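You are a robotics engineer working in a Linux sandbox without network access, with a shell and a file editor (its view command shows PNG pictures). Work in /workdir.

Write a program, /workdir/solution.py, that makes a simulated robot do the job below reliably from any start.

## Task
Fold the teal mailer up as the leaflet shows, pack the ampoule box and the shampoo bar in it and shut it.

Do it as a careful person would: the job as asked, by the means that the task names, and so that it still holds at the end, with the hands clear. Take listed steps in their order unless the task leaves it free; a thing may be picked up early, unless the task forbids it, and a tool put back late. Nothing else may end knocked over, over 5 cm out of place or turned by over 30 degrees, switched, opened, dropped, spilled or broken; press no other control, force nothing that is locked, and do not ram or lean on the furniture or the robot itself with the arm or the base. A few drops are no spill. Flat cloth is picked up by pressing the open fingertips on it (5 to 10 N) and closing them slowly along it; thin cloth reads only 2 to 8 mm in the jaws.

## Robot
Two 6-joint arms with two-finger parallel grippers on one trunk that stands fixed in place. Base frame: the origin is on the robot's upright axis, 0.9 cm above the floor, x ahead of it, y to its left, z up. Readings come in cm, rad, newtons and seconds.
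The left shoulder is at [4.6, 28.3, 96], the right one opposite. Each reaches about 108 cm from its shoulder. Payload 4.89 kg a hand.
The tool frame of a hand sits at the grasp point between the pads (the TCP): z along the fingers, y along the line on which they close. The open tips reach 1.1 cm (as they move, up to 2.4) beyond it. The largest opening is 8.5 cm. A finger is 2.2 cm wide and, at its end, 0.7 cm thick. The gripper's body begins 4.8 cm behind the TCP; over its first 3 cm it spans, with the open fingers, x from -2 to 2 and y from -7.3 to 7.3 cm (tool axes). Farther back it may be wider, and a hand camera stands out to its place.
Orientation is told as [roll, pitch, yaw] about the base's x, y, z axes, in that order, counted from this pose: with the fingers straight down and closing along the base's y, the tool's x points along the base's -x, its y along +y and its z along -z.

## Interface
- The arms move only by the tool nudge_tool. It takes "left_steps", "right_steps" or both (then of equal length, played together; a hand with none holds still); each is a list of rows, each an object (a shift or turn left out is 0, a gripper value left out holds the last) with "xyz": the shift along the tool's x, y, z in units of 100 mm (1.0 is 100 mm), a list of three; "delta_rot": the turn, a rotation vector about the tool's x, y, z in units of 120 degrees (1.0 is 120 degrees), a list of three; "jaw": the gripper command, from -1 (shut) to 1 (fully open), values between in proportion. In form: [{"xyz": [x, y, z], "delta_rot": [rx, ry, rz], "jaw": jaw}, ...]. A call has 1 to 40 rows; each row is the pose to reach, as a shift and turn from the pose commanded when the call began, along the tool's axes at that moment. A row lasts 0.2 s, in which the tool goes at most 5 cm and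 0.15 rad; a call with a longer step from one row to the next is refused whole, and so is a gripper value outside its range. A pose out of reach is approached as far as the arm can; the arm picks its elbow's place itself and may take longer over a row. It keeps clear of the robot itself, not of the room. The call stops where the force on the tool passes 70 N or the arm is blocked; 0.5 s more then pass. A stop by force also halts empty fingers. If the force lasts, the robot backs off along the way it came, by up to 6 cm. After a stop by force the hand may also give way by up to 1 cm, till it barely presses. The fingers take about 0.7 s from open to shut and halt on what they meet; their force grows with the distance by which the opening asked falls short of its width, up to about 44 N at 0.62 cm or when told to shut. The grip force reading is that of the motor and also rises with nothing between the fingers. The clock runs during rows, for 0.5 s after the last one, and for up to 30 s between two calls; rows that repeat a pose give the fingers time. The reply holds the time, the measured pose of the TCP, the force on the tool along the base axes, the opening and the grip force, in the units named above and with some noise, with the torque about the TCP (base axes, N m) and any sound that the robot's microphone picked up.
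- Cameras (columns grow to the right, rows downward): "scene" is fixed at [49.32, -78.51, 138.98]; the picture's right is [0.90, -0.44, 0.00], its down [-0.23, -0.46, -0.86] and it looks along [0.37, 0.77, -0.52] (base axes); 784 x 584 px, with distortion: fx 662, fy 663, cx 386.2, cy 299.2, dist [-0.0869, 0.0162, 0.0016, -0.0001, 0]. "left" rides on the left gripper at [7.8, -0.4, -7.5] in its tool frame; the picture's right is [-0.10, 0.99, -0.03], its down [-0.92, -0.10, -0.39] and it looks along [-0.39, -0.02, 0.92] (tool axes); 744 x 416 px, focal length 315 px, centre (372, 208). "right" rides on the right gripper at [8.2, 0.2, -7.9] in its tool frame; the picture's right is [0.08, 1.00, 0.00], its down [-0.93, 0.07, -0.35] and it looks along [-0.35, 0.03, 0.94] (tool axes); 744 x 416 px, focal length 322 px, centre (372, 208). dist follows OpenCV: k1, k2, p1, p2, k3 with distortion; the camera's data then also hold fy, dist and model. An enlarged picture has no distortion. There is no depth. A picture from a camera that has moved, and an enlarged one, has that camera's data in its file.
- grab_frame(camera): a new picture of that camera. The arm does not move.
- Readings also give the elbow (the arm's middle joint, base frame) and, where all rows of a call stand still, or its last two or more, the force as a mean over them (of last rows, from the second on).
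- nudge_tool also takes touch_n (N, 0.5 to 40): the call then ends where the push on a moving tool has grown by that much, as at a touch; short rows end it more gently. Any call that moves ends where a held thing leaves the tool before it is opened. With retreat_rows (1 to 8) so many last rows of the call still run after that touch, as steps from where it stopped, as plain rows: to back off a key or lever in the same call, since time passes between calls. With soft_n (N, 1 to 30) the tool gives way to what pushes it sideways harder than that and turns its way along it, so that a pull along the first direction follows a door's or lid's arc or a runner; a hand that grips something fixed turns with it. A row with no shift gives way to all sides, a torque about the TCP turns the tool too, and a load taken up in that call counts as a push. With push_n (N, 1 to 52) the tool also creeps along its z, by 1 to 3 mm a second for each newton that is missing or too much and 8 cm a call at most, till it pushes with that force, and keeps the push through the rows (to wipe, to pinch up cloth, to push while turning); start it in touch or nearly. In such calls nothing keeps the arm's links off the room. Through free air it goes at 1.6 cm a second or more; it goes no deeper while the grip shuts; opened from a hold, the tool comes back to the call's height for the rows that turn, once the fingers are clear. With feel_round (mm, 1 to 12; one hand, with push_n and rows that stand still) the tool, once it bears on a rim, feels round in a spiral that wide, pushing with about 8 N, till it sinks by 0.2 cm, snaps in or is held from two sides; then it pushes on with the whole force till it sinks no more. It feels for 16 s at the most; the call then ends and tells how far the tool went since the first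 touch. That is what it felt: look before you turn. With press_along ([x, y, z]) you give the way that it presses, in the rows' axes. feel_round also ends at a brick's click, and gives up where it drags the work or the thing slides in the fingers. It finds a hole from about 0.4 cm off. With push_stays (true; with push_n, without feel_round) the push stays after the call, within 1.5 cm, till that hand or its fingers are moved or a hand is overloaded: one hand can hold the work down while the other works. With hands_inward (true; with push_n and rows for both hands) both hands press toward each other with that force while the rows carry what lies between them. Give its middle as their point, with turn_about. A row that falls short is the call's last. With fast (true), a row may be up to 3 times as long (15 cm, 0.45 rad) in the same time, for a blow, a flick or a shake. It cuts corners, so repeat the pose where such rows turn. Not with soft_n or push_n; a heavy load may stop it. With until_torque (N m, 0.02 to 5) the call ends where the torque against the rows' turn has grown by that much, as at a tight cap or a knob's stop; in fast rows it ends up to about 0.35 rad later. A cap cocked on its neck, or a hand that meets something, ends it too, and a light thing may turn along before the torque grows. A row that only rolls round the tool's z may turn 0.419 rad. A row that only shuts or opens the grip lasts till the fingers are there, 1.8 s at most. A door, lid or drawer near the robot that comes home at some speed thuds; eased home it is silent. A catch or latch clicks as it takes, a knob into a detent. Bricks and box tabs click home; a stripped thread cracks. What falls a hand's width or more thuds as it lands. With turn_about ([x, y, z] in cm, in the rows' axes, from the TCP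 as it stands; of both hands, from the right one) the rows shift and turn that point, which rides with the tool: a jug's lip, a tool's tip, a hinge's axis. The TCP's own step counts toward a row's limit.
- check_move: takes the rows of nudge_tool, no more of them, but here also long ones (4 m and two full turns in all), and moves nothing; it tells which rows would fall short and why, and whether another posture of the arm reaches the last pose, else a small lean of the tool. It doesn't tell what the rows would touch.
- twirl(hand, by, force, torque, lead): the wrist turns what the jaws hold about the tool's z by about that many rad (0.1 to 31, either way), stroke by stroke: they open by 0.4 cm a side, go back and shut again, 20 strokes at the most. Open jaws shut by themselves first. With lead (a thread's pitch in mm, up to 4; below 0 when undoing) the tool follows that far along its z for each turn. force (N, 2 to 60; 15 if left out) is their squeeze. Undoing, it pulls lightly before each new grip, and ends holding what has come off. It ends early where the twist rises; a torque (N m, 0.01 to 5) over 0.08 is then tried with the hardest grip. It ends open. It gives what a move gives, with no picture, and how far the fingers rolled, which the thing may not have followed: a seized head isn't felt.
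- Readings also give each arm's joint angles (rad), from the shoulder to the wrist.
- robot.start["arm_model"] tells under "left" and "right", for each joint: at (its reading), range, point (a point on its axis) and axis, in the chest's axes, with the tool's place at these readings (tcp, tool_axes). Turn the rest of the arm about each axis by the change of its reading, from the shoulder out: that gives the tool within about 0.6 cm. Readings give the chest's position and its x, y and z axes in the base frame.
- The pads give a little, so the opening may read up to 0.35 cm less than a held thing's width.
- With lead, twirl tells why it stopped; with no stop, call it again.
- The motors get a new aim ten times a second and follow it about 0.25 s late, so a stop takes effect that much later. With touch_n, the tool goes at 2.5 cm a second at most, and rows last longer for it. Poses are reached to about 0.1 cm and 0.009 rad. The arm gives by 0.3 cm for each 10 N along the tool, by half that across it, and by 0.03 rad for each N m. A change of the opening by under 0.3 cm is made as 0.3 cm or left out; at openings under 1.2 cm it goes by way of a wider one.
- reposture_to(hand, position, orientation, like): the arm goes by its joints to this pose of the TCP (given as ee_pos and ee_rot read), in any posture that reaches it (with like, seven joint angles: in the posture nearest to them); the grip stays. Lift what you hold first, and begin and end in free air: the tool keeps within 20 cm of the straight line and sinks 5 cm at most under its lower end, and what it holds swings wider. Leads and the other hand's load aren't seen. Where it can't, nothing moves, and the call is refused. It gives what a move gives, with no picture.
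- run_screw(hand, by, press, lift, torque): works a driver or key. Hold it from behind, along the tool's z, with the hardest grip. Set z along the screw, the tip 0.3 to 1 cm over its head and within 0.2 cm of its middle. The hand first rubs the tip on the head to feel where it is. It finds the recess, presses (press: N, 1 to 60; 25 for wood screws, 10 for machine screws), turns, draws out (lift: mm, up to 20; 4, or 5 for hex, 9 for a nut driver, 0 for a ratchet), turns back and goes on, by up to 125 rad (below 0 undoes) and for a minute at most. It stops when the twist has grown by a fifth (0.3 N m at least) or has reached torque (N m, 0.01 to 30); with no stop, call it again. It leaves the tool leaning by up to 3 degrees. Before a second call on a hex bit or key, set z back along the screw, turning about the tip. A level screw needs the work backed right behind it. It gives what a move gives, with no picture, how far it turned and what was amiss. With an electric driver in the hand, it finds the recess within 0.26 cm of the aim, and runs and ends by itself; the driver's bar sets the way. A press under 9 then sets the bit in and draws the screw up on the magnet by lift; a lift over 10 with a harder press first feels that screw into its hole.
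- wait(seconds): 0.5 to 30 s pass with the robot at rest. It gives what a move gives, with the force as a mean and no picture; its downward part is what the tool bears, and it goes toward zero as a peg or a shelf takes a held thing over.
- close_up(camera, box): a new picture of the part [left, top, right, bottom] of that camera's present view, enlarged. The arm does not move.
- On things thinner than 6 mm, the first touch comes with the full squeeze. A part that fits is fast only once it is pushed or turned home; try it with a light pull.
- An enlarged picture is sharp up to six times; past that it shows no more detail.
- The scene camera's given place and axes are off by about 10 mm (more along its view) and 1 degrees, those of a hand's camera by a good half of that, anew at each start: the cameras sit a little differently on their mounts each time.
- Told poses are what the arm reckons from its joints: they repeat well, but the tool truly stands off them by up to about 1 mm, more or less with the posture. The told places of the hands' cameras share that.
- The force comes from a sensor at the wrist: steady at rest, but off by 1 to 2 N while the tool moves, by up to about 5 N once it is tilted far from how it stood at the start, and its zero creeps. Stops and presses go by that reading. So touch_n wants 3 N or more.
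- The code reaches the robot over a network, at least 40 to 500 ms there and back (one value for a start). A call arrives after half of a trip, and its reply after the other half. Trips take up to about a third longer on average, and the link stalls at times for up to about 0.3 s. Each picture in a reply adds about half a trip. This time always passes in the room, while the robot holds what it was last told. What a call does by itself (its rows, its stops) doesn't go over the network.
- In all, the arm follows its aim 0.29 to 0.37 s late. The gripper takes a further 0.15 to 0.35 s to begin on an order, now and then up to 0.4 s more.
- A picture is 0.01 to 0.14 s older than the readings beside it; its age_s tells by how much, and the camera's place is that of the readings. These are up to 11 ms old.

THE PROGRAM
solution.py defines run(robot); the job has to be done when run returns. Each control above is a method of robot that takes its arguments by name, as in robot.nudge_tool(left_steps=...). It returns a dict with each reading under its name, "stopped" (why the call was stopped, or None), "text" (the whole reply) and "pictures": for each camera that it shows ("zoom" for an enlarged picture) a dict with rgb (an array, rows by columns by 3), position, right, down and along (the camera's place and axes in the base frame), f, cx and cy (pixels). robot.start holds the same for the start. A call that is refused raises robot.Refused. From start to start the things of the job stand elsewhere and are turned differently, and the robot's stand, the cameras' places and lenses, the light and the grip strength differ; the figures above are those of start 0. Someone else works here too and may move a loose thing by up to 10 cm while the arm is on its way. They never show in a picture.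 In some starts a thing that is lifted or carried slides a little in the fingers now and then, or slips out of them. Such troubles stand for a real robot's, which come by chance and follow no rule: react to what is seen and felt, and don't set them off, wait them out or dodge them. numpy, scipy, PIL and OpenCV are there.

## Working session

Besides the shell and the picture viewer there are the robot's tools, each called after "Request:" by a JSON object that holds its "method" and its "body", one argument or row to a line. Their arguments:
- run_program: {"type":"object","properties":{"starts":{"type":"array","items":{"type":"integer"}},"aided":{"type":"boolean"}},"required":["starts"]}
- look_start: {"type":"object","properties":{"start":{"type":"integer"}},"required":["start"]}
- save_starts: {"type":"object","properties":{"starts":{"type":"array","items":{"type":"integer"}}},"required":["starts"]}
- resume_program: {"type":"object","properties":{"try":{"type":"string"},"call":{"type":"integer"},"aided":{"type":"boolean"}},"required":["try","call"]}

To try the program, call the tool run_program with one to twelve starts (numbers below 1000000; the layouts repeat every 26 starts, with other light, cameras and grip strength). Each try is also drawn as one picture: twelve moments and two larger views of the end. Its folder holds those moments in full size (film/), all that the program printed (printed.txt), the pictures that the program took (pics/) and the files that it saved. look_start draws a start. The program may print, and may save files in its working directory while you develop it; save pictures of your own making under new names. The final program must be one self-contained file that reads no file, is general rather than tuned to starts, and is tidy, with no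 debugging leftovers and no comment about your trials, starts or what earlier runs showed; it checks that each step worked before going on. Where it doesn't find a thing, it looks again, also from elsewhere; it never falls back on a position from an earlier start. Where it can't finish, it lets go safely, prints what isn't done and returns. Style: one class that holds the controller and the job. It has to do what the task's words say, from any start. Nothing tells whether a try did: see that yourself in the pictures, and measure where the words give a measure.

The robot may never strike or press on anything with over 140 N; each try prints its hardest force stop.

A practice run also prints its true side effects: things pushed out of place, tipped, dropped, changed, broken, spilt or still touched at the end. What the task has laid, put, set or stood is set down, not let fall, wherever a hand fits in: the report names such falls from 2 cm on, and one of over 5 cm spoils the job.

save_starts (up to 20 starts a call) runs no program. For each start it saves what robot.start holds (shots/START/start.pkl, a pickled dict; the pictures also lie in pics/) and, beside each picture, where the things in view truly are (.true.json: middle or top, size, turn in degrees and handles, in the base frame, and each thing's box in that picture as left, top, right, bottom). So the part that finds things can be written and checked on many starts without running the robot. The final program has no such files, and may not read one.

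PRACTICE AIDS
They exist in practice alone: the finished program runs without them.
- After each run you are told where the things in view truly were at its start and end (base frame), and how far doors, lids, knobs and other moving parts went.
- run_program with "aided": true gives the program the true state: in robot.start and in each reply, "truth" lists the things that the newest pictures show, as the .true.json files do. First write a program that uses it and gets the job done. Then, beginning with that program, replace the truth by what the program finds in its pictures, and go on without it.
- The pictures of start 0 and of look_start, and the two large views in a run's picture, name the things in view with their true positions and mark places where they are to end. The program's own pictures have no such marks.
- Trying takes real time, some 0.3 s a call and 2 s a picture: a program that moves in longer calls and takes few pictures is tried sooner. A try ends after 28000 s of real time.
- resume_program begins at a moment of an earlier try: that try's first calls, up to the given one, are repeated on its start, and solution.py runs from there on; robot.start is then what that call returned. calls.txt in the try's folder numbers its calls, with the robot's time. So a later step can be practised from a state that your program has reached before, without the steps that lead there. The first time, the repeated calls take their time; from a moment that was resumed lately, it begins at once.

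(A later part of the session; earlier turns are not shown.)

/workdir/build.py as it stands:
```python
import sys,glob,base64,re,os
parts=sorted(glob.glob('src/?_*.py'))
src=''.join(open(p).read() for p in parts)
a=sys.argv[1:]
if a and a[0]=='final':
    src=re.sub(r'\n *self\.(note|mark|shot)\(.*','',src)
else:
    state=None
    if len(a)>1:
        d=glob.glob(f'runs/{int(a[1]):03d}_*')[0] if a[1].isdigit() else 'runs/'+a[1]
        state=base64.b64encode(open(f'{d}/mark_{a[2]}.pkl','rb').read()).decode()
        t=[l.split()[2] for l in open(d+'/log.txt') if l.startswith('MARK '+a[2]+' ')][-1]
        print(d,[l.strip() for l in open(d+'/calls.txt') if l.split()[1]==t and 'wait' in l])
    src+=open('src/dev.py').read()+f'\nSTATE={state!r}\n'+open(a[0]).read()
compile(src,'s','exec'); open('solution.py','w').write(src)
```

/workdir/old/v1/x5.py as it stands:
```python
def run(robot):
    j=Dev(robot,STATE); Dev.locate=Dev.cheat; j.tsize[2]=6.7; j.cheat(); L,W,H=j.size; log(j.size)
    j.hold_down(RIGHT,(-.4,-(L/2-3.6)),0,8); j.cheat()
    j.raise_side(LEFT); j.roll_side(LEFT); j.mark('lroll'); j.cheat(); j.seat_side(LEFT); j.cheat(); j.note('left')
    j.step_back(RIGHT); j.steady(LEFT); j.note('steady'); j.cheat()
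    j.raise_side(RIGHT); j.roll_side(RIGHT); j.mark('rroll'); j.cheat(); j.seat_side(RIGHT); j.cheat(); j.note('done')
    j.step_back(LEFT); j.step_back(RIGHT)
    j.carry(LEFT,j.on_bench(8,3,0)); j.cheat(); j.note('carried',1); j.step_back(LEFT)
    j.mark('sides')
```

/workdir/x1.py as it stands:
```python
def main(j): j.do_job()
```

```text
truly, at the start (base frame, cm): teal mailer middle [73.4, 12.2, 79.1], turned -111.0 degrees; ampoule box middle [84.0, -22.5, 80.8], turned 27.0 degrees; teal mailer inside top [73.8, 12.1, 79.3], turned -111.0 degrees; shampoo bar middle [65.5, -22.1, 80.8], turned -167.0 degrees; teal mailer front wall middle [65.2, 15.4, 79.1], turned to 0.0 degrees (shut 90.0, open 0.0); teal mailer right front ear middle [61.3, 5.1, 79.1], turned to -0.0 degrees (shut 90.0, open 0.0); teal mailer left front ear middle [69.4, 25.7, 79.1], turned to -0.0 degrees (shut 90.0, open 0.0); teal mailer right inner wall middle [66.1, -6.4, 79.1], turned to 0.0 degrees (shut 90.0, open 0.0); teal mailer right outer wall middle [68.8, 0.6, 79.1], turned to -0.0 degrees (shut 90.0, open 0.0); teal mailer right wall top middle [67.5, -2.9, 79.1], turned to 0.0 degrees (shut 90.0, open 0.0); kit board middle [73.7, -26.3, 79.4], turned -92.0 degrees; teal mailer left outer wall middle [77.9, 23.9, 79.1], turned to -0.0 degrees (shut 90.0, open 0.0); teal mailer left wall top middle [79.3, 27.4, 79.1], turned to 0.0 degrees (shut 90.0, open 0.0); teal mailer back wall middle [81.6, 9.0, 79.1], turned to -0.0 degrees (shut 90.0, open 0.0); teal mailer right back ear middle [77.4, -1.2, 79.1], turned to 0.0 degrees (shut 90.0, open 0.0)
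truly, at the end (base frame, cm): teal mailer middle [68.2, 12.6, 79.1], turned -86.0 degrees; ampoule box middle [68.2, 12.6, 80.3], turned 94.0 degrees; teal mailer inside top [68.6, 12.7, 79.3], turned -86.0 degrees; shampoo bar middle [68.3, 12.6, 82.4], turned 94.0 degrees; teal mailer left wall top middle [67.6, 21.3, 86.0], turned to 93.5 degrees (shut 90.0, open 0.0); teal mailer right wall top middle [68.7, 3.9, 86.0], turned to 93.6 degrees (shut 90.0, open 0.0); teal mailer left outer wall middle [67.6, 21.7, 82.6], turned to 89.6 degrees (shut 90.0, open 0.0); teal mailer left front ear middle [64.6, 21.2, 82.5], turned to 89.5 degrees (shut 90.0, open 0.0); teal mailer right outer wall middle [68.7, 3.6, 82.6], turned to 89.6 degrees (shut 90.0, open 0.0); teal mailer right front ear middle [65.7, 3.7, 82.5], turned to 89.6 degrees (shut 90.0, open 0.0); teal mailer left inner wall middle [67.7, 21.0, 82.6], turned to 85.8 degrees (shut 90.0, open 0.0); teal mailer left lid wing middle [67.9, 20.4, 83.2], turned to 93.9 degrees (shut 90.0, open 0.0); teal mailer right lid wing middle [68.8, 4.8, 83.2], turned to 91.9 degrees (shut 90.0, open 0.0); teal mailer right inner wall middle [68.7, 4.3, 82.6], turned to 85.8 degrees (shut 90.0, open 0.0); kit board middle [73.7, -26.3, 79.4], turned -92.0 degrees; teal mailer lid middle [68.2, 12.6, 85.8], turned to 91.3 degrees (shut 90.0, open 0.0)
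truly, parts that move: teal mailer front wall turns from 90 (shut) to 0 (open) degrees: 0 at the start, 0 to 145.2 on the way, 89.3 at the end; teal mailer right front ear turns from 90 (shut) to 0 (open) degrees: -0 at the start, -24 to 156.9 on the way, 89.6 at the end; teal mailer left front ear turns from 90 (shut) to 0 (open) degrees: -0 at the start, -24 to 157.5 on the way, 89.5 at the end; teal mailer right inner wall turns from 90 (shut) to 0 (open) degrees: 0 at the start, 0 to 112.9 on the way, 85.8 at the end; teal mailer right outer wall turns from 90 (shut) to 0 (open) degrees: -0 at the start, -0.1 to 90.5 on the way, 89.6 at the end; teal mailer right wall top turns from 90 (shut) to 0 (open) degrees: 0 at the start, 0 to 95.1 on the way, 93.6 at the end; teal mailer left outer wall turns from 90 (shut) to 0 (open) degrees: -0 at the start, -0.1 to 90.4 on the way, 89.6 at the end; teal mailer left wall top turns from 90 (shut) to 0 (open) degrees: 0 at the start, 0 to 99.2 on the way, 93.5 at the end
The mailer is folded, packed and shut.

start 113: the program ran to its end; ended at 1039 s after 553 calls; force stops 0; side effects: none; picture: runs/070_start113/film.png
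truly, at the start (base frame, cm): teal mailer middle [78.2, 18.3, 77.6], turned -91.0 degrees; ampoule box middle [87.9, -25.1, 79.2], turned -103.0 degrees; teal mailer inside top [78.6, 18.3, 77.7], turned -91.0 degrees; shampoo bar middle [80.7, -14.3, 79.2], turned 146.0 degrees; teal mailer left front ear middle [69.4, 29.0, 77.6], turned to -0.0 degrees (shut 90.0, open 0.0); teal mailer front wall middle [69.1, 18.4, 77.6], turned to 0.0 degrees (shut 90.0, open 0.0); teal mailer left outer wall middle [78.4, 30.5, 77.6], turned to -0.0 degrees (shut 90.0, open 0.0); teal mailer left wall top middle [78.5, 34.5, 77.6], turned to 0.0 degrees (shut 90.0, open 0.0); kit board middle [81.7, -20.6, 77.8], turned -87.0 degrees; teal mailer left inner wall middle [78.5, 38.5, 77.6], turned to 0.0 degrees (shut 90.0, open 0.0); teal mailer right front ear middle [69.1, 7.8, 77.6], turned to -0.0 degrees (shut 90.0, open 0.0); teal mailer right inner wall middle [78.0, -1.9, 77.6], turned to 0.0 degrees (shut 90.0, open 0.0); teal mailer right wall top middle [78.0, 2.0, 77.6], turned to 0.0 degrees (shut 90.0, open 0.0); teal mailer left back ear middle [87.4, 28.8, 77.6], turned to 0.0 degrees (shut 90.0, open 0.0); teal mailer right outer wall middle [78.1, 6.0, 77.6], turned to -0.0 degrees (shut 90.0, open 0.0); teal mailer back wall middle [87.4, 18.1, 77.6], turned to -0.0 degrees (shut 90.0, open 0.0)
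truly, at the end (base frame, cm): teal mailer middle [72.1, 18.7, 77.6], turned -93.0 degrees; ampoule box middle [72.1, 18.6, 78.8], turned 88.0 degrees; teal mailer inside top [72.5, 18.6, 77.7], turned -93.0 degrees; shampoo bar middle [72.2, 18.7, 80.9], turned 87.0 degrees; teal mailer left wall top middle [72.5, 26.9, 84.9], turned to 93.5 degrees (shut 90.0, open 0.0); teal mailer right wall top middle [71.6, 10.4, 84.9], turned to 93.8 degrees (shut 90.0, open 0.0); teal mailer left outer wall middle [72.5, 27.2, 81.3], turned to 89.6 degrees (shut 90.0, open 0.0); teal mailer right outer wall middle [71.6, 10.1, 81.3], turned to 89.7 degrees (shut 90.0, open 0.0); teal mailer left front ear middle [69.5, 27.0, 81.1], turned to 89.5 degrees (shut 90.0, open 0.0); teal mailer right front ear middle [68.6, 10.6, 81.1], turned to 89.8 degrees (shut 90.0, open 0.0); teal mailer left inner wall middle [72.5, 26.5, 81.3], turned to 85.9 degrees (shut 90.0, open 0.0); teal mailer left lid wing middle [72.6, 25.9, 82.0], turned to 93.7 degrees (shut 90.0, open 0.0); teal mailer right lid wing middle [71.8, 11.4, 82.0], turned to 92.8 degrees (shut 90.0, open 0.0); teal mailer right inner wall middle [71.6, 10.8, 81.3], turned to 85.6 degrees (shut 90.0, open 0.0); teal mailer lid middle [72.1, 18.7, 84.7], turned to 91.3 degrees (shut 90.0, open 0.0); teal mailer front wall middle [66.6, 19.0, 81.2], turned to 89.3 degrees (shut 90.0, open 0.0)
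truly, parts that move: teal mailer left front ear turns from 90 (shut) to 0 (open) degrees: -0 at the start, -27.7 to 157.1 on the way, 89.5 at the end; teal mailer front wall turns from 90 (shut) to 0 (open) degrees: 0 at the start, 0 to 146.5 on the way, 89.3 at the end; teal mailer left outer wall turns from 90 (shut) to 0 (open) degrees: -0 at the start, -0.1 to 90.4 on the way, 89.6 at the end; teal mailer left wall top turns from 90 (shut) to 0 (open) degrees: 0 at the start, 0 to 99 on the way, 93.5 at the end; teal mailer left inner wall turns from 90 (shut) to 0 (open) degrees: 0 at the start, 0 to 108.6 on the way, 85.9 at the end; teal mailer right front ear turns from 90 (shut) to 0 (open) degrees: -0 at the start, -27.7 to 155.6 on the way, 89.8 at the end; teal mailer right inner wall turns from 90 (shut) to 0 (open) degrees: 0 at the start, 0 to 107 on the way, 85.6 at the end; teal mailer right wall top turns from 90 (shut) to 0 (open) degrees: 0 at the start, 0 to 95.4 on the way, 93.8 at the end
The mailer is folded, packed and shut.
```

View /workdir/runs/070_start111/film.png

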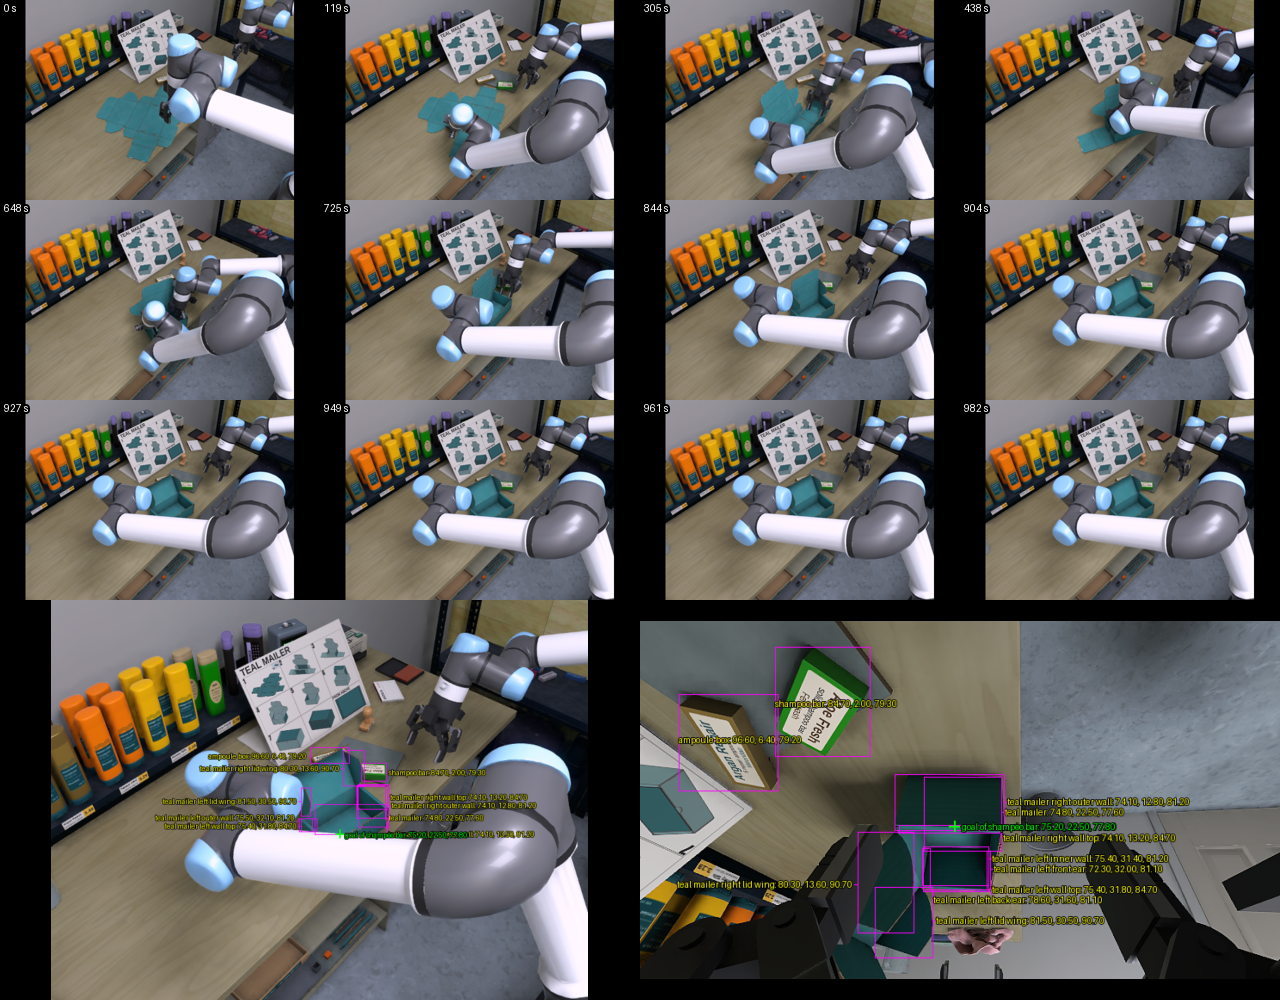

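```bash
cd /workdir && cp solution.py old/final_v3.py && ls runs/070_start111/pics | wc -l && ls runs/070_start111/pics/*.png | sed -n '150,185p' | xargs -n1 basename | tr '\n' ' '; echo; awk '$1>=455' runs/070_start111/calls.txt | awk '{printf "%s:%s:%s ", $1,$2,substr($4,1,5)}' | head -c 2500; echo; ls -d runs/*start7 runs/*start33 runs/*start59 runs/*start85
```

```text
526
442_left.png 443_right.png 446_scene.png 447_left.png 448_right.png 451_scene.png 452_left.png 453_right.png 460_scene.png 461_left.png 462_right.png 468_scene.png 469_left.png 470_right.png 478_scene.png 479_left.png 480_right.png 482_scene.png 483_left.png 484_right.png 487_scene.png 488_left.png 489_right.png 492_scene.png 493_left.png 494_right.png 503_scene.png 504_left.png 505_right.png 506_scene.png 507_left.png 508_zoom.png 509_zoom.png 514_right.png 515_zoom.png 517_right.png 
455:854.4:grab_ 456:854.5:grab_ 457:856.7:nudge 458:859.4:nudge 459:859.5:grab_ 460:859.7:grab_ 461:860.0:grab_ 462:862.1:nudge 463:863.8:nudge 464:868.0:nudge 465:873.6:wait 466:875.9:nudge 467:877.2:nudge 468:878.5:nudge 469:882.8:nudge 470:882.9:grab_ 471:883.1:grab_ 472:883.3:grab_ 473:884.1:grab_ 474:884.3:grab_ 475:884.5:close 476:884.7:close 477:888.1:nudge 478:890.6:nudge 479:892.2:nudge 480:897.0:nudge 481:897.1:grab_ 482:897.3:close 483:899.7:nudge 484:899.8:grab_ 485:900.0:close 486:903.6:nudge 487:903.7:grab_ 488:903.9:grab_ 489:904.1:grab_ 490:904.9:grab_ 491:905.1:close 492:905.4:grab_ 493:905.5:close 494:908.3:nudge 495:908.5:grab_ 496:908.6:close 497:911.0:nudge 498:911.1:grab_ 499:911.2:close 500:914.8:nudge 501:914.9:grab_ 502:915.1:grab_ 503:915.3:grab_ 504:915.6:grab_ 505:915.8:close 506:916.1:grab_ 507:916.3:close 508:919.1:nudge 509:919.2:grab_ 510:919.4:close 511:921.8:nudge 512:921.9:grab_ 513:922.1:close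 514:925.7:nudge 515:925.8:grab_ 516:926.0:grab_ 517:926.4:grab_ 518:927.2:grab_ 519:927.5:close 520:927.7:grab_ 521:927.9:close 522:930.7:nudge 523:930.9:grab_ 524:931.0:close 525:933.6:nudge 526:933.7:grab_ 527:933.9:close 528:937.4:nudge 529:937.5:grab_ 530:937.8:grab_ 531:937.9:grab_ 532:938.7:grab_ 533:938.9:close 534:939.2:grab_ 535:939.4:close 536:942.2:nudge 537:942.3:grab_ 538:942.5:close 539:944.8:nudge 540:944.9:grab_ 541:945.1:close 542:948.7:nudge 543:948.8:grab_ 544:949.0:grab_ 545:949.2:grab_ 546:950.1:grab_ 547:950.3:close 548:950.5:grab_ 549:950.7:close 550:953.5:nudge 551:953.7:grab_ 552:953.9:close 553:956.2:nudge 554:956.3:grab_ 555:956.5:close 556:960.1:nudge 557:960.2:grab_ 558:960.4:grab_ 559:960.6:grab_ 560:960.9:grab_ 561:961.1:close 562:961.4:grab_ 563:961.6:close 564:964.4:nudge 565:964.5:grab_ 566:964.7:close 567:967.0:nudge 568:967.1:grab_ 569:967.3:close 570:970.9:nudge 571:971.0:grab_ 572:971.2:grab_ 573:971.4:grab_ 574:972.2:grab_ 575:972.4:close 576:972.7:grab_ 577:972.9:close 578:975.7:nudge 579:975.8:grab_ 580:976.0:close 581:978.4:nudge 582:978.5:grab_ 583:978.6:close 584:982.2:nudge 
runs/045_start33
runs/046_start33
runs/063_start59
runs/068_start85ls: cannot access 'runs/*start7': No such file or directory
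```

```bash
cd /workdir && cat t_far.py | head -c 3500; echo ------; grep -n -A14 "^def grip_pose" src/*.py | cut -d- -f3- | head -30; grep -n -A9 "^def tip_pose\|^def leaning\|^def turn_about\|^def backed" src/a_geom.py | cut -d- -f2- | head -50; echo; cat dry.py | head -c 3000
```

```text
from offl import *
import sys,os
MailerJob.note=lambda *a,**k:0
rng=np.random.default_rng(0)
for d in sys.argv[1:]:
    if not os.path.exists(d+'/mark_flap.pkl'): continue
    j=MailerJob(FR(4)); st=pickle.load(open(d+'/mark_flap.pkl','rb')); setstate(j,st); T=st['_T']; o=[]
    for name in GOODS:
        t=T[name]; bad=n=0; j.packed={} if name[0]=='a' else {'a':2}
        tall=j.clutter[j.clutter[:,2]>j.bench[2,3]+5]
        for k in range(40):
            a=rng.uniform(0,6.3); r=rng.uniform(4,10)*(k>0)
            place=level_pose(t['centre'][0]+r*np.cos(a),t['centre'][1]+r*np.sin(a),t['centre'][2],t['yaw']+rng.uniform(-20,20)*(k>0))
            size=np.array(t['size'])
            if k and block_gap(place,size*(1,1,9),tall).min()<.5: continue
            n+=1
            ok=any(j.reaches(side,[g,backed(g,6),pose(2*Z)@g,pose(2*Z)@backed(g,6)],.7) for side in HAND for end in(1,-1) for roll in (0,180) for lean in range(0 if j.packed else 10,46,5) for g in [place@grip_pose(size,SimpleNamespace(end=end,roll=roll,lean=lean),lean)])
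            bad+=not ok
            if not k and not ok: o.append('!!')
        o.append(f"{name[0]} {np.round(t['centre'][:2])} {bad}/{n}")
    print(d[5:],int(d.split('start')[1])%26,*o)
------
src/a_geom.py:126:def grip_pose(size, grip, lean, pitch=0.0):
    """A hand across a block, near one end; with a pitch, that end is raised while the other stays on the ground."""
    length, width, height = size
    raised = turn_about(np.array([-grip.end * length / 2, 0, -height / 2]), -grip.end * Y, pitch)
    axes = leaning(grip.end * X, lean) @ turn(Z, grip.roll)
    tip = apply(raised, (grip.end * (length / 2 - 2.6), 0, height / 2 - 0.6))
    return tip_pose(tip + 0.6 * cosd(grip.lean) * axes[:, 2], axes, width)


def finger_corners():
    """Corners of the shut fingers in the tool's frame."""
    outline = [(1.1, 0.7, TIP), (0.7, 1.3, 1.8), (1.1, 0.7, -1.35), (0.7, 1.3, -1.0)]
    return np.array([(i * x, k * y, z) for x, y, z in outline for i in (-1, 1) for k in (-1, 1)])


67:def turn_about(point, axis, angle):
    axes = turn(axis, angle)
    return pose(point - axes @ point, axes)


def apply(t, points):
    return np.asarray(points, float) @ t[:3, :3].T + t[:3, 3]


def blend(a, b, share):
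-
107:def leaning(toward, lean):
    """Axes of a tool that points down, with its body and its camera leaning to one side."""
    return tool_axes(-cosd(lean) * Z - sind(lean) * toward, toward)


def tip_reach(opening):
    """How far the finger tips stand beyond the TCP at this opening."""
    return np.sqrt(5.75 ** 2 - (opening / 2 - 0.55) ** 2) - 3.32


117:def tip_pose(tip, axes, opening=0.0):
    return pose(tip - axes[:, 2] * tip_reach(opening), axes)


def holding_pose(x, y, toward, lean, opening):
    """The pose in which the finger tips stand on flat card."""
    return tip_pose(np.array([x, y, CARD / 2 + PAD_HALF_WIDTH * sind(lean)]), leaning(toward, lean), opening)


def grip_pose(size, grip, lean, pitch=0.0):
-
148:def backed(t, length):
    return t @ pose(-length * Z)


def hand_bars(opening):
    """Half a hand as rounded bars: both ends in the tool's y and z, the radius, and the span in x."""
    h, tip = opening / 2, tip_reach(opening)
    knuckle, elbow = (h + 2.5, tip - 5.0), (5.6 + 0.26 * h, -6.4 - 0.5 * h)
    return [((h + 0.35, tip - 0.35), (h + 0.35, tip - 3.4), 0.35, -1.1, 1.1),
            ((h + 0.9, tip - 1.0), (h + 0.9, tip - 3.4), 0.4, -0.7, 0.7),

"""kinematic dry run from a survey mark: python3 dry.py dir..."""
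from offl import *
import sys,time,traceback
class Dry(MailerJob):
    def __init__(s,d,mark='survey'):
        s.locked={}; s.packed={}; s.load=None
        setstate(s,pickle.load(open(rundir(d)+f'/mark_{mark}.pkl','rb'))); s.op={1:0.,-1:8.5}; s.reading={'text':'click'}; s.msgs=[]; s.rows=0; s.done=STAGES.index(mark)+1; s.until=99; s.troubles=(RuntimeError,); s.T=tools.truth(int(d.split('start')[1])%26); s.trace=[]
    def tool(s,side): return s.aim[side]
    def opening(s,side): return s.op[side]
    def read(s,side,n): return 20 if 'grasp' in n else np.array([0,0,20.*(s.pressing==side)])
    def grip(s,side,o): s.op[side]=o; return max(o,.3)
    def wait(s,t): pass
    def mark(s,n): pass
    def look(s,side,bent=None): s.folds.update(bent or {})
    def touch(s,side,shift,force=0): s.aim[side]=s.shifted(side,shift*.45); return True
    def note(s,t,p=0,block=0):
        if t.startswith(('carry','travel','pass','grip ')): s.msgs.append(t)
    def follow(s,side,poses,step=3,swing=8,opening=None,**o):
        s.clicks=1
        if s.pressing==side: s.pressing=None
        if opening is not None: s.op[side]=opening
        for t in poses:
            q0,q=arm_inverse(s.chain[side],s.aim[side]),arm_inverse(s.chain[side],t)
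            m='UNREACH' if q is None else 'JUMP' if q0 is not None and np.abs(q-q0).max()>1.5 else None
            if m:
                m+=':'+[f.name for f in traceback.extract_stack() if f.name not in('follow','move','work')][-1]
                if m not in s.msgs[-1:]: s.msgs.append(m)
            s.aim[side]=t; s.trace.append((side,t,s.op[side]))
        return True
    def perform(s,what,step,*a):
        n=len(s.msgs); t=time.time()
        try: step(*a,0)
        except RuntimeError as e: s.msgs.append('EXC '+str(e)+' '+'<'.join(f.name for f in traceback.extract_tb(e.__traceback__)[:0:-1])); return False
        finally:
            if len(s.msgs)>n: s.msgs.insert(n,f'\n   {step.__name__}{a if a else ""} {time.time()-t:.0f}s')
        return True
    def steps(s): return super().steps()[s.done:s.until]
    def sightings(s,name):
        t=s.T[name]; yield SimpleNamespace(colour=None,place=pose(t['centre'],turn(Z,t['yaw'])),size=np.array(t['size']),share=1,neighbours=np.zeros((0,3)))
    def view(s,*a): return SimpleNamespace(tint=np.zeros((9,9,2),'f'),frame=np.eye(4),lens=None,focal=np.ones(2),centre=np.zeros(2))
    def close_view(s,v,p): return v
    def cover(s,*a): return 0
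import offl; offl.fit_block=lambda v,b,*a:b; offl.print=lambda *a:0
STAGES='survey handle front back lbe lfe rbe ears sqf square rside lside lwing wings flap ampoule shampoo shut'.split()
if __name__=='__main__':
  for d in sys.argv[1:]:
    j=Dry(*d.split(':')); j.do_job(); print(d,' | '.join(j.msgs),flush=True)
```

```bash
cd /workdir && for d in 063_start59 068_start85; do echo $d; sed -n '/== flap/,/== ampoule/p' runs/$d/log.txt | grep -v "look\|sight" | cut -c1-170 | head -24; done; grep -n "def " src/e_walls.py src/d_sight.py | cut -c1-150
```

```text
063_start59
1009 #181 == flap R[-4,-1,34]o4.2 | e(0.15,0.06,0.07,-1.0)
MARK flap 1011.9
1026 #188 measured sh1.00 [10.88  4.08  1.93] true[11.0, 4.2, 1.8] off[ 0.08  0.05 -0.09] yaw0.8 tilt0(1) inbox[ 20.2 -19.5   1.5]  | e(0.15,0.06,0.07,-1.0)
1026 #188 grip -13 [-1, -1, 0, 35]  | e(0.15,0.06,0.07,-1.0)
1026 #188 pass on -10 8 20  | e(0.15,0.06,0.07,-1.0)
1041 #189 before sh1.00 [10.88  4.08  1.93] true[11.0, 4.2, 1.8] off[ 0.05  0.04 -0.09] yaw0.3 tilt0(1) inbox[ 20.2 -19.5   1.5]  | e(0.15,0.06,0.07,-1.0)
1050 #189 gripped 4.13 12  | e(0.15,0.06,0.07,-1.0)
1062 #189 down sh0.00 [10.88  4.08  1.93] true[11.0, 4.2, 1.8] off[-0.07  0.03 -0.19] yaw0.6 tilt1(0) inbox[ 10.8 -11.    0.7]  | e(0.15,0.06,0.07,-1.0)
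1066 #189 == NOT YET pack the ampoule box  | e(0.15,0.06,0.07,-1.0)
1081 #199 measured sh0.59 [9.81 4.12 1.98] true[11.0, 4.2, 1.8] off[0.62 0.14 0.12] yaw-0.5 tilt0(1) inbox[ 10.8 -11.    0.7]  | e(0.15,0.06,0.07,-1.0)
1081 #199 grip -19 [1, -1, 0, 10]  | e(0.15,0.06,0.07,-1.0)
1081 #199 grip -7 [-1, -1, 0, 30]  | e(0.15,0.06,0.07,-1.0)
1081 #199 carry 4 8 10  | e(0.15,0.06,0.07,-1.0)
1123 #206 before sh0.85 [9.81 4.12 1.98] true[11.0, 4.2, 1.8] off[0.5  0.05 0.12] yaw0.5 tilt0(1) inbox[  3.4 -20.    0.7]  | e(0.12,-0.05,0.07,0.4)
1132 #206 gripped 4.13 13  | e(0.12,-0.05,0.07,0.4)
1156 #209 down sh0.00 [9.81 4.12 1.98] true[11.0, 4.2, 1.8] off[ 0.58 -0.06  0.26] yaw0.1 tilt3(10) inbox[ 0.1 -0.6  1.3]  | e(0.00,0.04,0.07,0.2)
1177 #216 measured sh0.89 [10.73  4.    1.97] true[11.0, 4.2, 1.8] off[ 0.04  0.08 -0.35] yaw-0.2 tilt0(1) inbox[-0.  -0.6  1. ]  | e(0.11,0.02,0.07,-0.0)
1177 #216 == ampoule  | e(0.11,0.02,0.07,-0.0)
068_start85
892 #175 == flap R[-2,-2,34]o4.3 | e(0.15,-0.01,0.03,-0.3)
MARK flap 894.6
906 #182 measured sh1.00 [11.05  4.16  1.95] true[11.0, 4.2, 1.8] off[-0.2   0.16  0.28] yaw0.4 tilt0(0) inbox[ 20.5 -17.8   1.6] R[4,0,-2]o8.5 | e(0.15,-0.01,0.03,-0.3)
906 #182 grip -3 [-1, -1, 0, 35] R[4,0,-2]o8.5 | e(0.15,-0.01,0.03,-0.3)
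906 #182 pass on -20 -18 40 R[4,0,-2]o8.5 | e(0.15,-0.01,0.03,-0.3)
924 #183 before sh0.86 [11.05  4.16  1.95] true[11.0, 4.2, 1.8] off[-0.51  0.01  0.28] yaw0.2 tilt0(0) inbox[ 20.5 -17.8   1.6] R[4,-2,-1]o6.2 | e(0.15,-0.01,0.03,-0.3)
934 #183 gripped 4.12 18 R[4,-1,0]o4.1 | e(0.15,-0.01,0.03,-0.3)
946 #183 down sh0.00 [11.05  4.16  1.95] true[11.0, 4.2, 1.8] off[-0.5   0.02  0.2 ] yaw-0.7 tilt0(0) inbox[ -0.7 -34.1   0.8]  | e(0.15,-0.01,0.03,-0.3)
950 #183 == NOT YET pack the ampoule box  | e(0.15,-0.01,0.03,-0.3)
960 #191 measured sh0.95 [11.03  4.15  1.98] true[11.0, 4.2, 1.8] off[ 0.03 -0.02  0.05] yaw-0.5 tilt0(1) inbox[ -0.7 -34.1   0.8]  | e(0.15,-0.01,0.03,-0.3)
960 #191 grip -41 [-1, 1, 0, 10]  | e(0.15,-0.01,0.03,-0.3)
960 #191 grip -25 [1, 1, 0, 10]  | e(0.15,-0.01,0.03,-0.3)
960 #191 carry -1 -4 0  | e(0.15,-0.01,0.03,-0.3)
994 #198 before sh1.00 [11.03  4.15  1.98] true[11.0, 4.2, 1.8] off[ 0.13 -0.04  0.05] yaw-0.4 tilt0(1) inbox[  0.6 -30.    0.8]  | e(0.06,-0.07,0.03,0.6)
1004 #198 gripped 4.12 18  | e(0.06,-0.07,0.03,0.6)
1024 #201 down sh0.00 [11.03  4.15  1.98] true[11.0, 4.2, 1.8] off[ 0.07 -0.05  0.06] yaw-0.2 tilt9(10) inbox[0.1 0.1 1.9]  | e(0.10,-0.05,0.03,0.8)
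1037 #208 measured sh0.91 [10.9   4.02  1.98] true[11.0, 4.2, 1.8] off[-0.07 -0.04 -0.02] yaw0.2 tilt0(0) inbox[ 0.  -0.1  1.1]  | e(0.05,-0.02,0.03,0.2)
1037 #208 == ampoule  | e(0.05,-0.02,0.03,0.2)
src/e_walls.py:4:    def bears(self, side):
src/e_walls.py:7:    def bear_on(self, side, goal, opening):
src/e_walls.py:20:    def pinch(self, side, before, hold, opening):
src/e_walls.py:27:    def lies_flat(self):
src/e_walls.py:30:    def handles(self):
src/e_walls.py:41:    def arrange(self, needs, inside=(), outside=(), margin=lambda card: np.inf):
src/e_walls.py:51:        def free(base, points, room):
src/e_walls.py:54:        def suits(base, spare):
src/e_walls.py:83:    def drag(self, side, hold, goal):
src/e_walls.py:92:    def carry(self, side, hold, goal):
src/e_walls.py:102:    def prepare(self, side, poses, hold, opening, inside=(), outside=()):
src/e_walls.py:109:    def strip_hold(self, side):
src/e_walls.py:114:    def bottom_hold(self, side):
src/e_walls.py:117:    def rim_hold(self, side, overhang=0.3):
src/e_walls.py:125:    def edge_pose(self, name, edge):
src/e_walls.py:130:    def lift_edge(self, side, name, edge, radius, force, angle):
src/e_walls.py:146:    def flank_pose(self, name, edge, folds, overlap, lean, floor=0.05):
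src/e_walls.py:157:    def push_through(self, side, entry, path, seconds, back):
src/e_walls.py:167:    def raise_handle(self, attempt):
src/e_walls.py:195:    def raise_front(self, attempt):
src/e_walls.py:209:    def raise_back(self, attempt):
src/e_walls.py:218:        def steered(*angles):
src/e_walls.py:241:    def ear_push_pose(self, wall, side, fold, gap=0.0):
src/e_walls.py:254:    def turn_ear(self, wall, side, attempt):
src/e_walls.py:266:    def square_wall(self, wall, side, attempt):
src/d_sight.py:4:    def view(self, camera, picture=None):
src/d_sight.py:19:    def hide_arm(self, view, side):
src/d_sight.py:34:    def outlines(self, base, folds=None):
src/d_sight.py:38:    def cover(self, views, base, folds=None):
src/d_sight.py:41:    def refine(self, views, folds=None, level=0.001, size=None, cameras=(), reaches=(2, 1.2, 0.6, 0.3, 0.3)):
src/d_sight.py:54:        def adopt(values):
src/d_sight.py:67:        def misses(values):
src/d_sight.py:85:    def search(self, views, bent):
src/d_sight.py:87:        def state(values):
src/d_sight.py:91:        def score(values):
src/d_sight.py:105:    def look(self, side, bent=None):
src/d_sight.py:133:    def find_blank(self, views):
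src/d_sight.py:135:        def cover(place):
src/d_sight.py:151:    def under_blank(self, points):
src/d_sight.py:154:    def learn_wood(self, views):
src/d_sight.py:167:    def map_bench(self, views):
src/d_sight.py:174:        def count(images, points):
src/d_sight.py:187:    def aim_camera(self, side, target, range_, around=0):
src/d_sight.py:196:    def overlook(self, side, around=0):
src/d_sight.py:201:    def view_from(self, side, target, range_, around=0):
src/d_sight.py:205:    def park(self, side):
src/d_sight.py:211:    def assume_level(self):
src/d_sight.py:215:    def feel_level(self):
src/d_sight.py:225:    def survey(self, attempt):
```

```bash
cd /workdir && echo "def main(j): j.until=15; j.do_job()" > x5.py && python3 build.py x1.py
```

```text
(no output)
```

Request:
{"method": "run_program", "body": {
  "starts": [111],
  "aided": true
}}

```text
start 111: the program ran to its end; ended at 1177 s after 648 calls; force stops 0; side effects: ampoule box was let fall 3 cm into its place; picture: runs/071_start111/film.png
truly, at the start (base frame, cm): teal mailer middle [79.1, 30.5, 77.6], turned -61.0 degrees; ampoule box middle [96.6, 6.4, 79.2], turned -110.0 degrees; teal mailer inside top [79.5, 30.7, 77.8], turned -61.0 degrees; shampoo bar middle [84.7, 2.0, 79.3], turned 42.0 degrees; teal mailer left front ear middle [65.6, 36.4, 77.6], turned to -0.0 degrees (shut 90.0, open 0.0); teal mailer left inner wall middle [69.0, 48.8, 77.6], turned to 0.0 degrees (shut 90.0, open 0.0); teal mailer left wall top middle [70.8, 45.4, 77.6], turned to 0.0 degrees (shut 90.0, open 0.0); kit board middle [90.1, -1.6, 77.9], turned -68.0 degrees; teal mailer left outer wall middle [72.7, 42.0, 77.6], turned to -0.0 degrees (shut 90.0, open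 0.0); teal mailer front wall middle [71.2, 26.1, 77.6], turned to 0.0 degrees (shut 90.0, open 0.0); teal mailer right front ear middle [77.0, 15.8, 77.6], turned to -0.0 degrees (shut 90.0, open 0.0); rubber stamp middle [101.3, -14.0, 81.4], turned -70.0 degrees; teal mailer left back ear middle [81.2, 45.1, 77.6], turned to 0.0 degrees (shut 90.0, open 0.0); teal mailer right inner wall middle [89.3, 12.2, 77.6], turned to 0.0 degrees (shut 90.0, open 0.0)
truly, at the end (base frame, cm): teal mailer middle [78.5, 22.8, 77.6], turned -78.0 degrees; ampoule box middle [78.6, 23.3, 78.7], turned -78.0 degrees; teal mailer inside top [79.0, 22.8, 77.8], turned -78.0 degrees; shampoo bar middle [78.7, 22.8, 80.6], turned -78.0 degrees; teal mailer left wall top middle [76.7, 31.9, 84.7], turned to 93.6 degrees (shut 90.0, open 0.0); teal mailer right wall top middle [80.4, 13.6, 84.7], turned to 93.8 degrees (shut 90.0, open 0.0); teal mailer left outer wall middle [76.6, 32.2, 81.2], turned to 89.6 degrees (shut 90.0, open 0.0); kit board middle [90.1, -1.6, 77.9], turned -68.0 degrees; teal mailer right outer wall middle [80.5, 13.3, 81.2], turned to 89.6 degrees (shut 90.0, open 0.0); teal mailer right front ear middle [77.4, 13.0, 81.1], turned to 89.5 degrees (shut 90.0, open 0.0); teal mailer left lid wing middle [77.0, 31.1, 81.9], turned to 91.9 degrees (shut 90.0, open 0.0); teal mailer left inner wall middle [76.7, 31.5, 81.2], turned to 85.8 degrees (shut 90.0, open 0.0); teal mailer right lid wing middle [80.4, 14.5, 81.9], turned to 91.4 degrees (shut 90.0, open 0.0); teal mailer right inner wall middle [80.4, 14.0, 81.2], turned to 85.6 degrees (shut 90.0, open 0.0); teal mailer lid middle [78.6, 22.8, 84.5], turned to 91.2 degrees (shut 90.0, open 0.0);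 teal mailer front wall middle [73.1, 21.6, 81.2], turned to 89.3 degrees (shut 90.0, open 0.0)
truly, parts that move: teal mailer left front ear turns from 90 (shut) to 0 (open) degrees: -0 at the start, -23.5 to 158 on the way, 89.5 at the end; teal mailer left inner wall turns from 90 (shut) to 0 (open) degrees: 0 at the start, 0 to 116.2 on the way, 85.8 at the end; teal mailer left wall top turns from 90 (shut) to 0 (open) degrees: 0 at the start, 0 to 94.8 on the way, 93.6 at the end; teal mailer left outer wall turns from 90 (shut) to 0 (open) degrees: -0 at the start, -0.1 to 90.4 on the way, 89.6 at the end; teal mailer front wall turns from 90 (shut) to 0 (open) degrees: 0 at the start, 0 to 145 on the way, 89.3 at the end; teal mailer right front ear turns from 90 (shut) to 0 (open) degrees: -0 at the start, -23.5 to 155 on the way, 89.5 at the end; teal mailer left back ear turns from 90 (shut) to 0 (open) degrees: 0 at the start, -18.3 to 156 on the way, 89.5 at the end; teal mailer right inner wall turns from 90 (shut) to 0 (open) degrees: 0 at the start, 0 to 113.8 on the way, 85.6 at the end
Trying to pack the ampoule box: it lies out of reach
The mailer is folded, packed and shut.
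```

```bash
cd /workdir && sed -n '/== flap/,/== shampoo/p' runs/071_start111/log.txt | grep -v " look\| sight" | cut -c1-200 | head -c 7000; sed -n '41,124p' src/e_walls.py
```

```text
886 #169 == flap R[-2,-1,35]o4.2 | e(-0.02,-0.14,0.05,-0.0) flap=72(70)
MARK flap 888.1
901 #177 measured sh0.65 [11.    4.42  1.88] true[11.0, 4.2, 1.8] off[-0.44  0.58  0.62] yaw0.2 tilt0(16) inbox[ 22.3 -10.8   1.5] R[-2,-4,-1]o8.5 | e(-0.02,-0.14,0.05,-0.0) Lw=92(92)
901 #178 == TROUBLE pack the ampoule box: it lies out of reach draw_nearer<fetch<pack R[-2,-4,-1]o8.5 | e(-0.02,-0.14,0.05,-0.0)
912 #189 measured sh0.90 [10.91  4.09  1.92] true[11.0, 4.2, 1.8] off[ 0.06 -0.01  0.02] yaw0.7 tilt0(1) inbox[ 22.4 -10.8   1.5] R[-1,-4,-1]o8.5 | e(-0.03,-0.08,0.05,-0.1)
912 #189 grip -10 [-1, -1, 0, 35] R[-1,-4,-1]o8.5 | e(-0.03,-0.08,0.05,-0.1)
912 #189 carry -4 -8 15 R[-1,-4,-1]o8.5 | e(-0.03,-0.08,0.05,-0.1)
943 #196 before sh0.88 [10.91  4.09  1.92] true[11.0, 4.2, 1.8] off[ 0.02 -0.01  0.02] yaw0.3 tilt0(1) inbox[22.5 -8.   1.5]  | e(-0.02,-0.04,0.05,-0.5) Lw=92(90)
956 #196 gripped 4.13 18  | e(-0.02,-0.04,0.05,-0.5)
974 #199 down sh0.00 [10.91  4.09  1.92] true[11.0, 4.2, 1.8] off[-0.01  0.04  0.17] yaw0.3 tilt31(35) inbox[0.1 1.2 3.7]  | e(0.07,0.03,0.05,0.4)
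986 #206 measured sh0.90 [10.95  4.01  1.93] true[11.0, 4.2, 1.8] off[0.02 0.14 0.19] yaw0.1 tilt0(2) inbox[0.  0.6 1. ]  | e(0.10,0.04,0.05,-0.0)
986 #206 == ampoule  | e(0.10,0.04,0.05,-0.0)
MARK ampoule 987.8
997 #218 measured sh1.00 [8.58 4.67 2.17] true[8.7, 4.7, 2.0] off[ 0.02 -0.03  0.08] yaw0.3 tilt0(1) inbox[ 10.4 -12.3   1.6]  | e(0.10,0.04,0.05,-0.0)
997 #218 grip 16 [-1, -1, 0, 0]  | e(0.10,0.04,0.05,-0.0)
997 #218 grip 32 [1, -1, 0, 0]  | e(0.10,0.04,0.05,-0.0)
997 #218 carry 5 8 10  | e(0.10,0.04,0.05,-0.0)
1046 #225 before sh1.00 [8.58 4.67 2.17] true[8.7, 4.7, 2.0] off[ 0.04 -0.09  0.08] yaw0.2 tilt0(1) inbox[  2.2 -21.4   1.6]  | e(0.02,0.02,0.05,-0.0) Rw=91(91)
1060 #225 gripped 4.64 14  | e(0.02,0.02,0.05,-0.0)
1077 #228 down sh0.00 [8.58 4.67 2.17] true[8.7, 4.7, 2.0] off[-0.19  0.03  0.01] yaw0.1 tilt0(0) inbox[0.1 0.2 3. ]  | e(-0.02,-0.13,0.05,0.4) lid=-31(-28)
1095 #235 measured sh1.00 [8.6  4.62 2.15] true[8.7, 4.7, 2.0] off[-0.08  0.05 -0.04] yaw-0.5 tilt0(0) inbox[0.1 0.2 2.9]  | e(0.02,-0.22,0.05,0.6)
1095 #235 == shampoo  | e(0.02,-0.22,0.05,0.6)
    def arrange(self, needs, inside=(), outside=(), margin=lambda card: np.inf):
        """Slide the mailer, if need be, to the nearest free place that suits the next step; False if there is none.

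        There each hand reaches the poses that it `needs`; the points `inside` lie on the bench
        and those `outside` beyond its edge, and the card's points leave some `margin`.
        """
        card, clutter = self.card_points()[::2], cKDTree(self.clutter)
        inside, outside = np.vstack([(-4, 0, 0), (0, 5, 0), (0, -5, 0), *inside]), np.reshape(outside, (-1, 3))
        hands = np.vstack([hand_points(t, 4.0)[::5] for poses in needs.values() for t in poses])

        def free(base, points, room):
            return np.isinf(clutter.query(apply(base, points), distance_upper_bound=room)[0]).all()

        def suits(base, spare):
            return ((self.depth(apply(base, inside)) > spare / 2).all()
                    and (self.depth(apply(base, outside)) < -spare / 2).all()
                    and all(self.reaches(side, base @ np.array(poses), 1 + spare) for side, poses in needs.items())
                    and free(base, card, 1 + spare) and free(base, hands, 1 + spare)
                    and margin(apply(base, card)) > spare)

        if suits(self.base, 0.0):
            return True
        room = min(1.5, clutter.query(apply(self.base, card))[0].min() - 0.3)
        shifts = np.mgrid[-22:16, -40:40:2, -70:71:5].reshape(3, -1).T
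        shifts = shifts[shifts[:, 2] == 0] if self.lies_flat() else shifts
        effort = np.linalg.norm(shifts * (1, 1, 0.3), axis=1)
        for number in np.argsort(np.r_[effort, effort + 8]):
            (x, y, angle), spare = shifts[number % len(shifts)], 4.0 if number < len(shifts) else 1.5
            goal = pose(self.bench[:3, :3] @ (x, y, 0)) @ self.base @ level_pose(0, 0, 0, angle)
            if suits(goal, spare):
                way = np.array([blend(self.base, goal, share) for share in np.linspace(0, 1, 9)])
                for side, hold in self.handles():
                    if (self.reaches(side, [*way @ hold, *way @ backed(hold, 7)])
                            and all(free(base, card, room) for base in way)):
                        self.note("carry %d %d %d" % (x, y, angle))
                        self.step_back(-side)
                        (self.drag if self.lies_flat() else self.carry)(side, hold, goal)
                        self.step_back(side)
                        self.look(side)
                        return True
        return False

    def drag(self, side, hold, goal):
        self.approach(side, pose(2 * Z) @ hold, 7.0)
        self.work(side, pose(0.1 * Z) @ hold, step=0.6)
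        self.press(side, 6, 1)
        self.follow(side, [pose((goal - self.base)[:3, 3]) @ self.aim[side]], step=0.8,
                    push_n=6, press_along=(-hold[2, :3]).tolist())
        self.base = goal
        self.work(side, pose(7 * Z) @ hold)

    def carry(self, side, hold, goal):
        self.pinch(side, backed(hold, 7), hold, 3.0)
        start, self.base = self.base, goal
        if side * (goal - start)[1, 3] < 0:
            self.step_back(-side)
        way = [pose(0.1 * Z) @ blend(start, goal, share) @ hold for share in np.linspace(0, 1, 9)]
        self.move(side, *way, goal @ hold, step=1.5, swing=5)
        self.grip(side, 3.0)
        self.work(side, backed(hold, 7))

    def prepare(self, side, poses, hold, opening, inside=(), outside=()):
        """Put the mailer where this hand can take the poses, and hold it down with the other one."""
        tips = [apply(hold, (0, way * (opening / 2 + 1), TIP)) - 1.5 * side * Y for way in (-1, 1)]
        if not self.arrange({side: poses, -side: [hold, pose(6 * Z) @ hold]}, [*tips, *inside], outside):
            raise RuntimeError(NO_PLACE)
        self.bear_on(-side, hold, opening)

    def strip_hold(self, side):
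        """The pose and the opening for holding the mailer by a flat side strip."""
        length, _, height = self.size
        return holding_pose(0, side * (length / 2 + height - 1.2), side * Y, 35, 6.5), 6.5

    def bottom_hold(self, side):
        return holding_pose(-0.4, side * (self.size[0] / 2 - 3.9), side * Y, 8, 0.0), 0.0

    def rim_hold(self, side, overhang=0.3):
        """The pose and the opening for holding the mailer by a side wall's rim, with the tips so far inside it."""
        length, _, height = self.size
        axes = leaning(side * Y, 22)
        return tip_pose((-1.7, side * (length / 2 + 0.1), height + 0.1) + (0.1 - overhang) * axes[:, 0], axes, 4.0), 4.0

    # ------------------------------------------------------------ lifting flat panels
```

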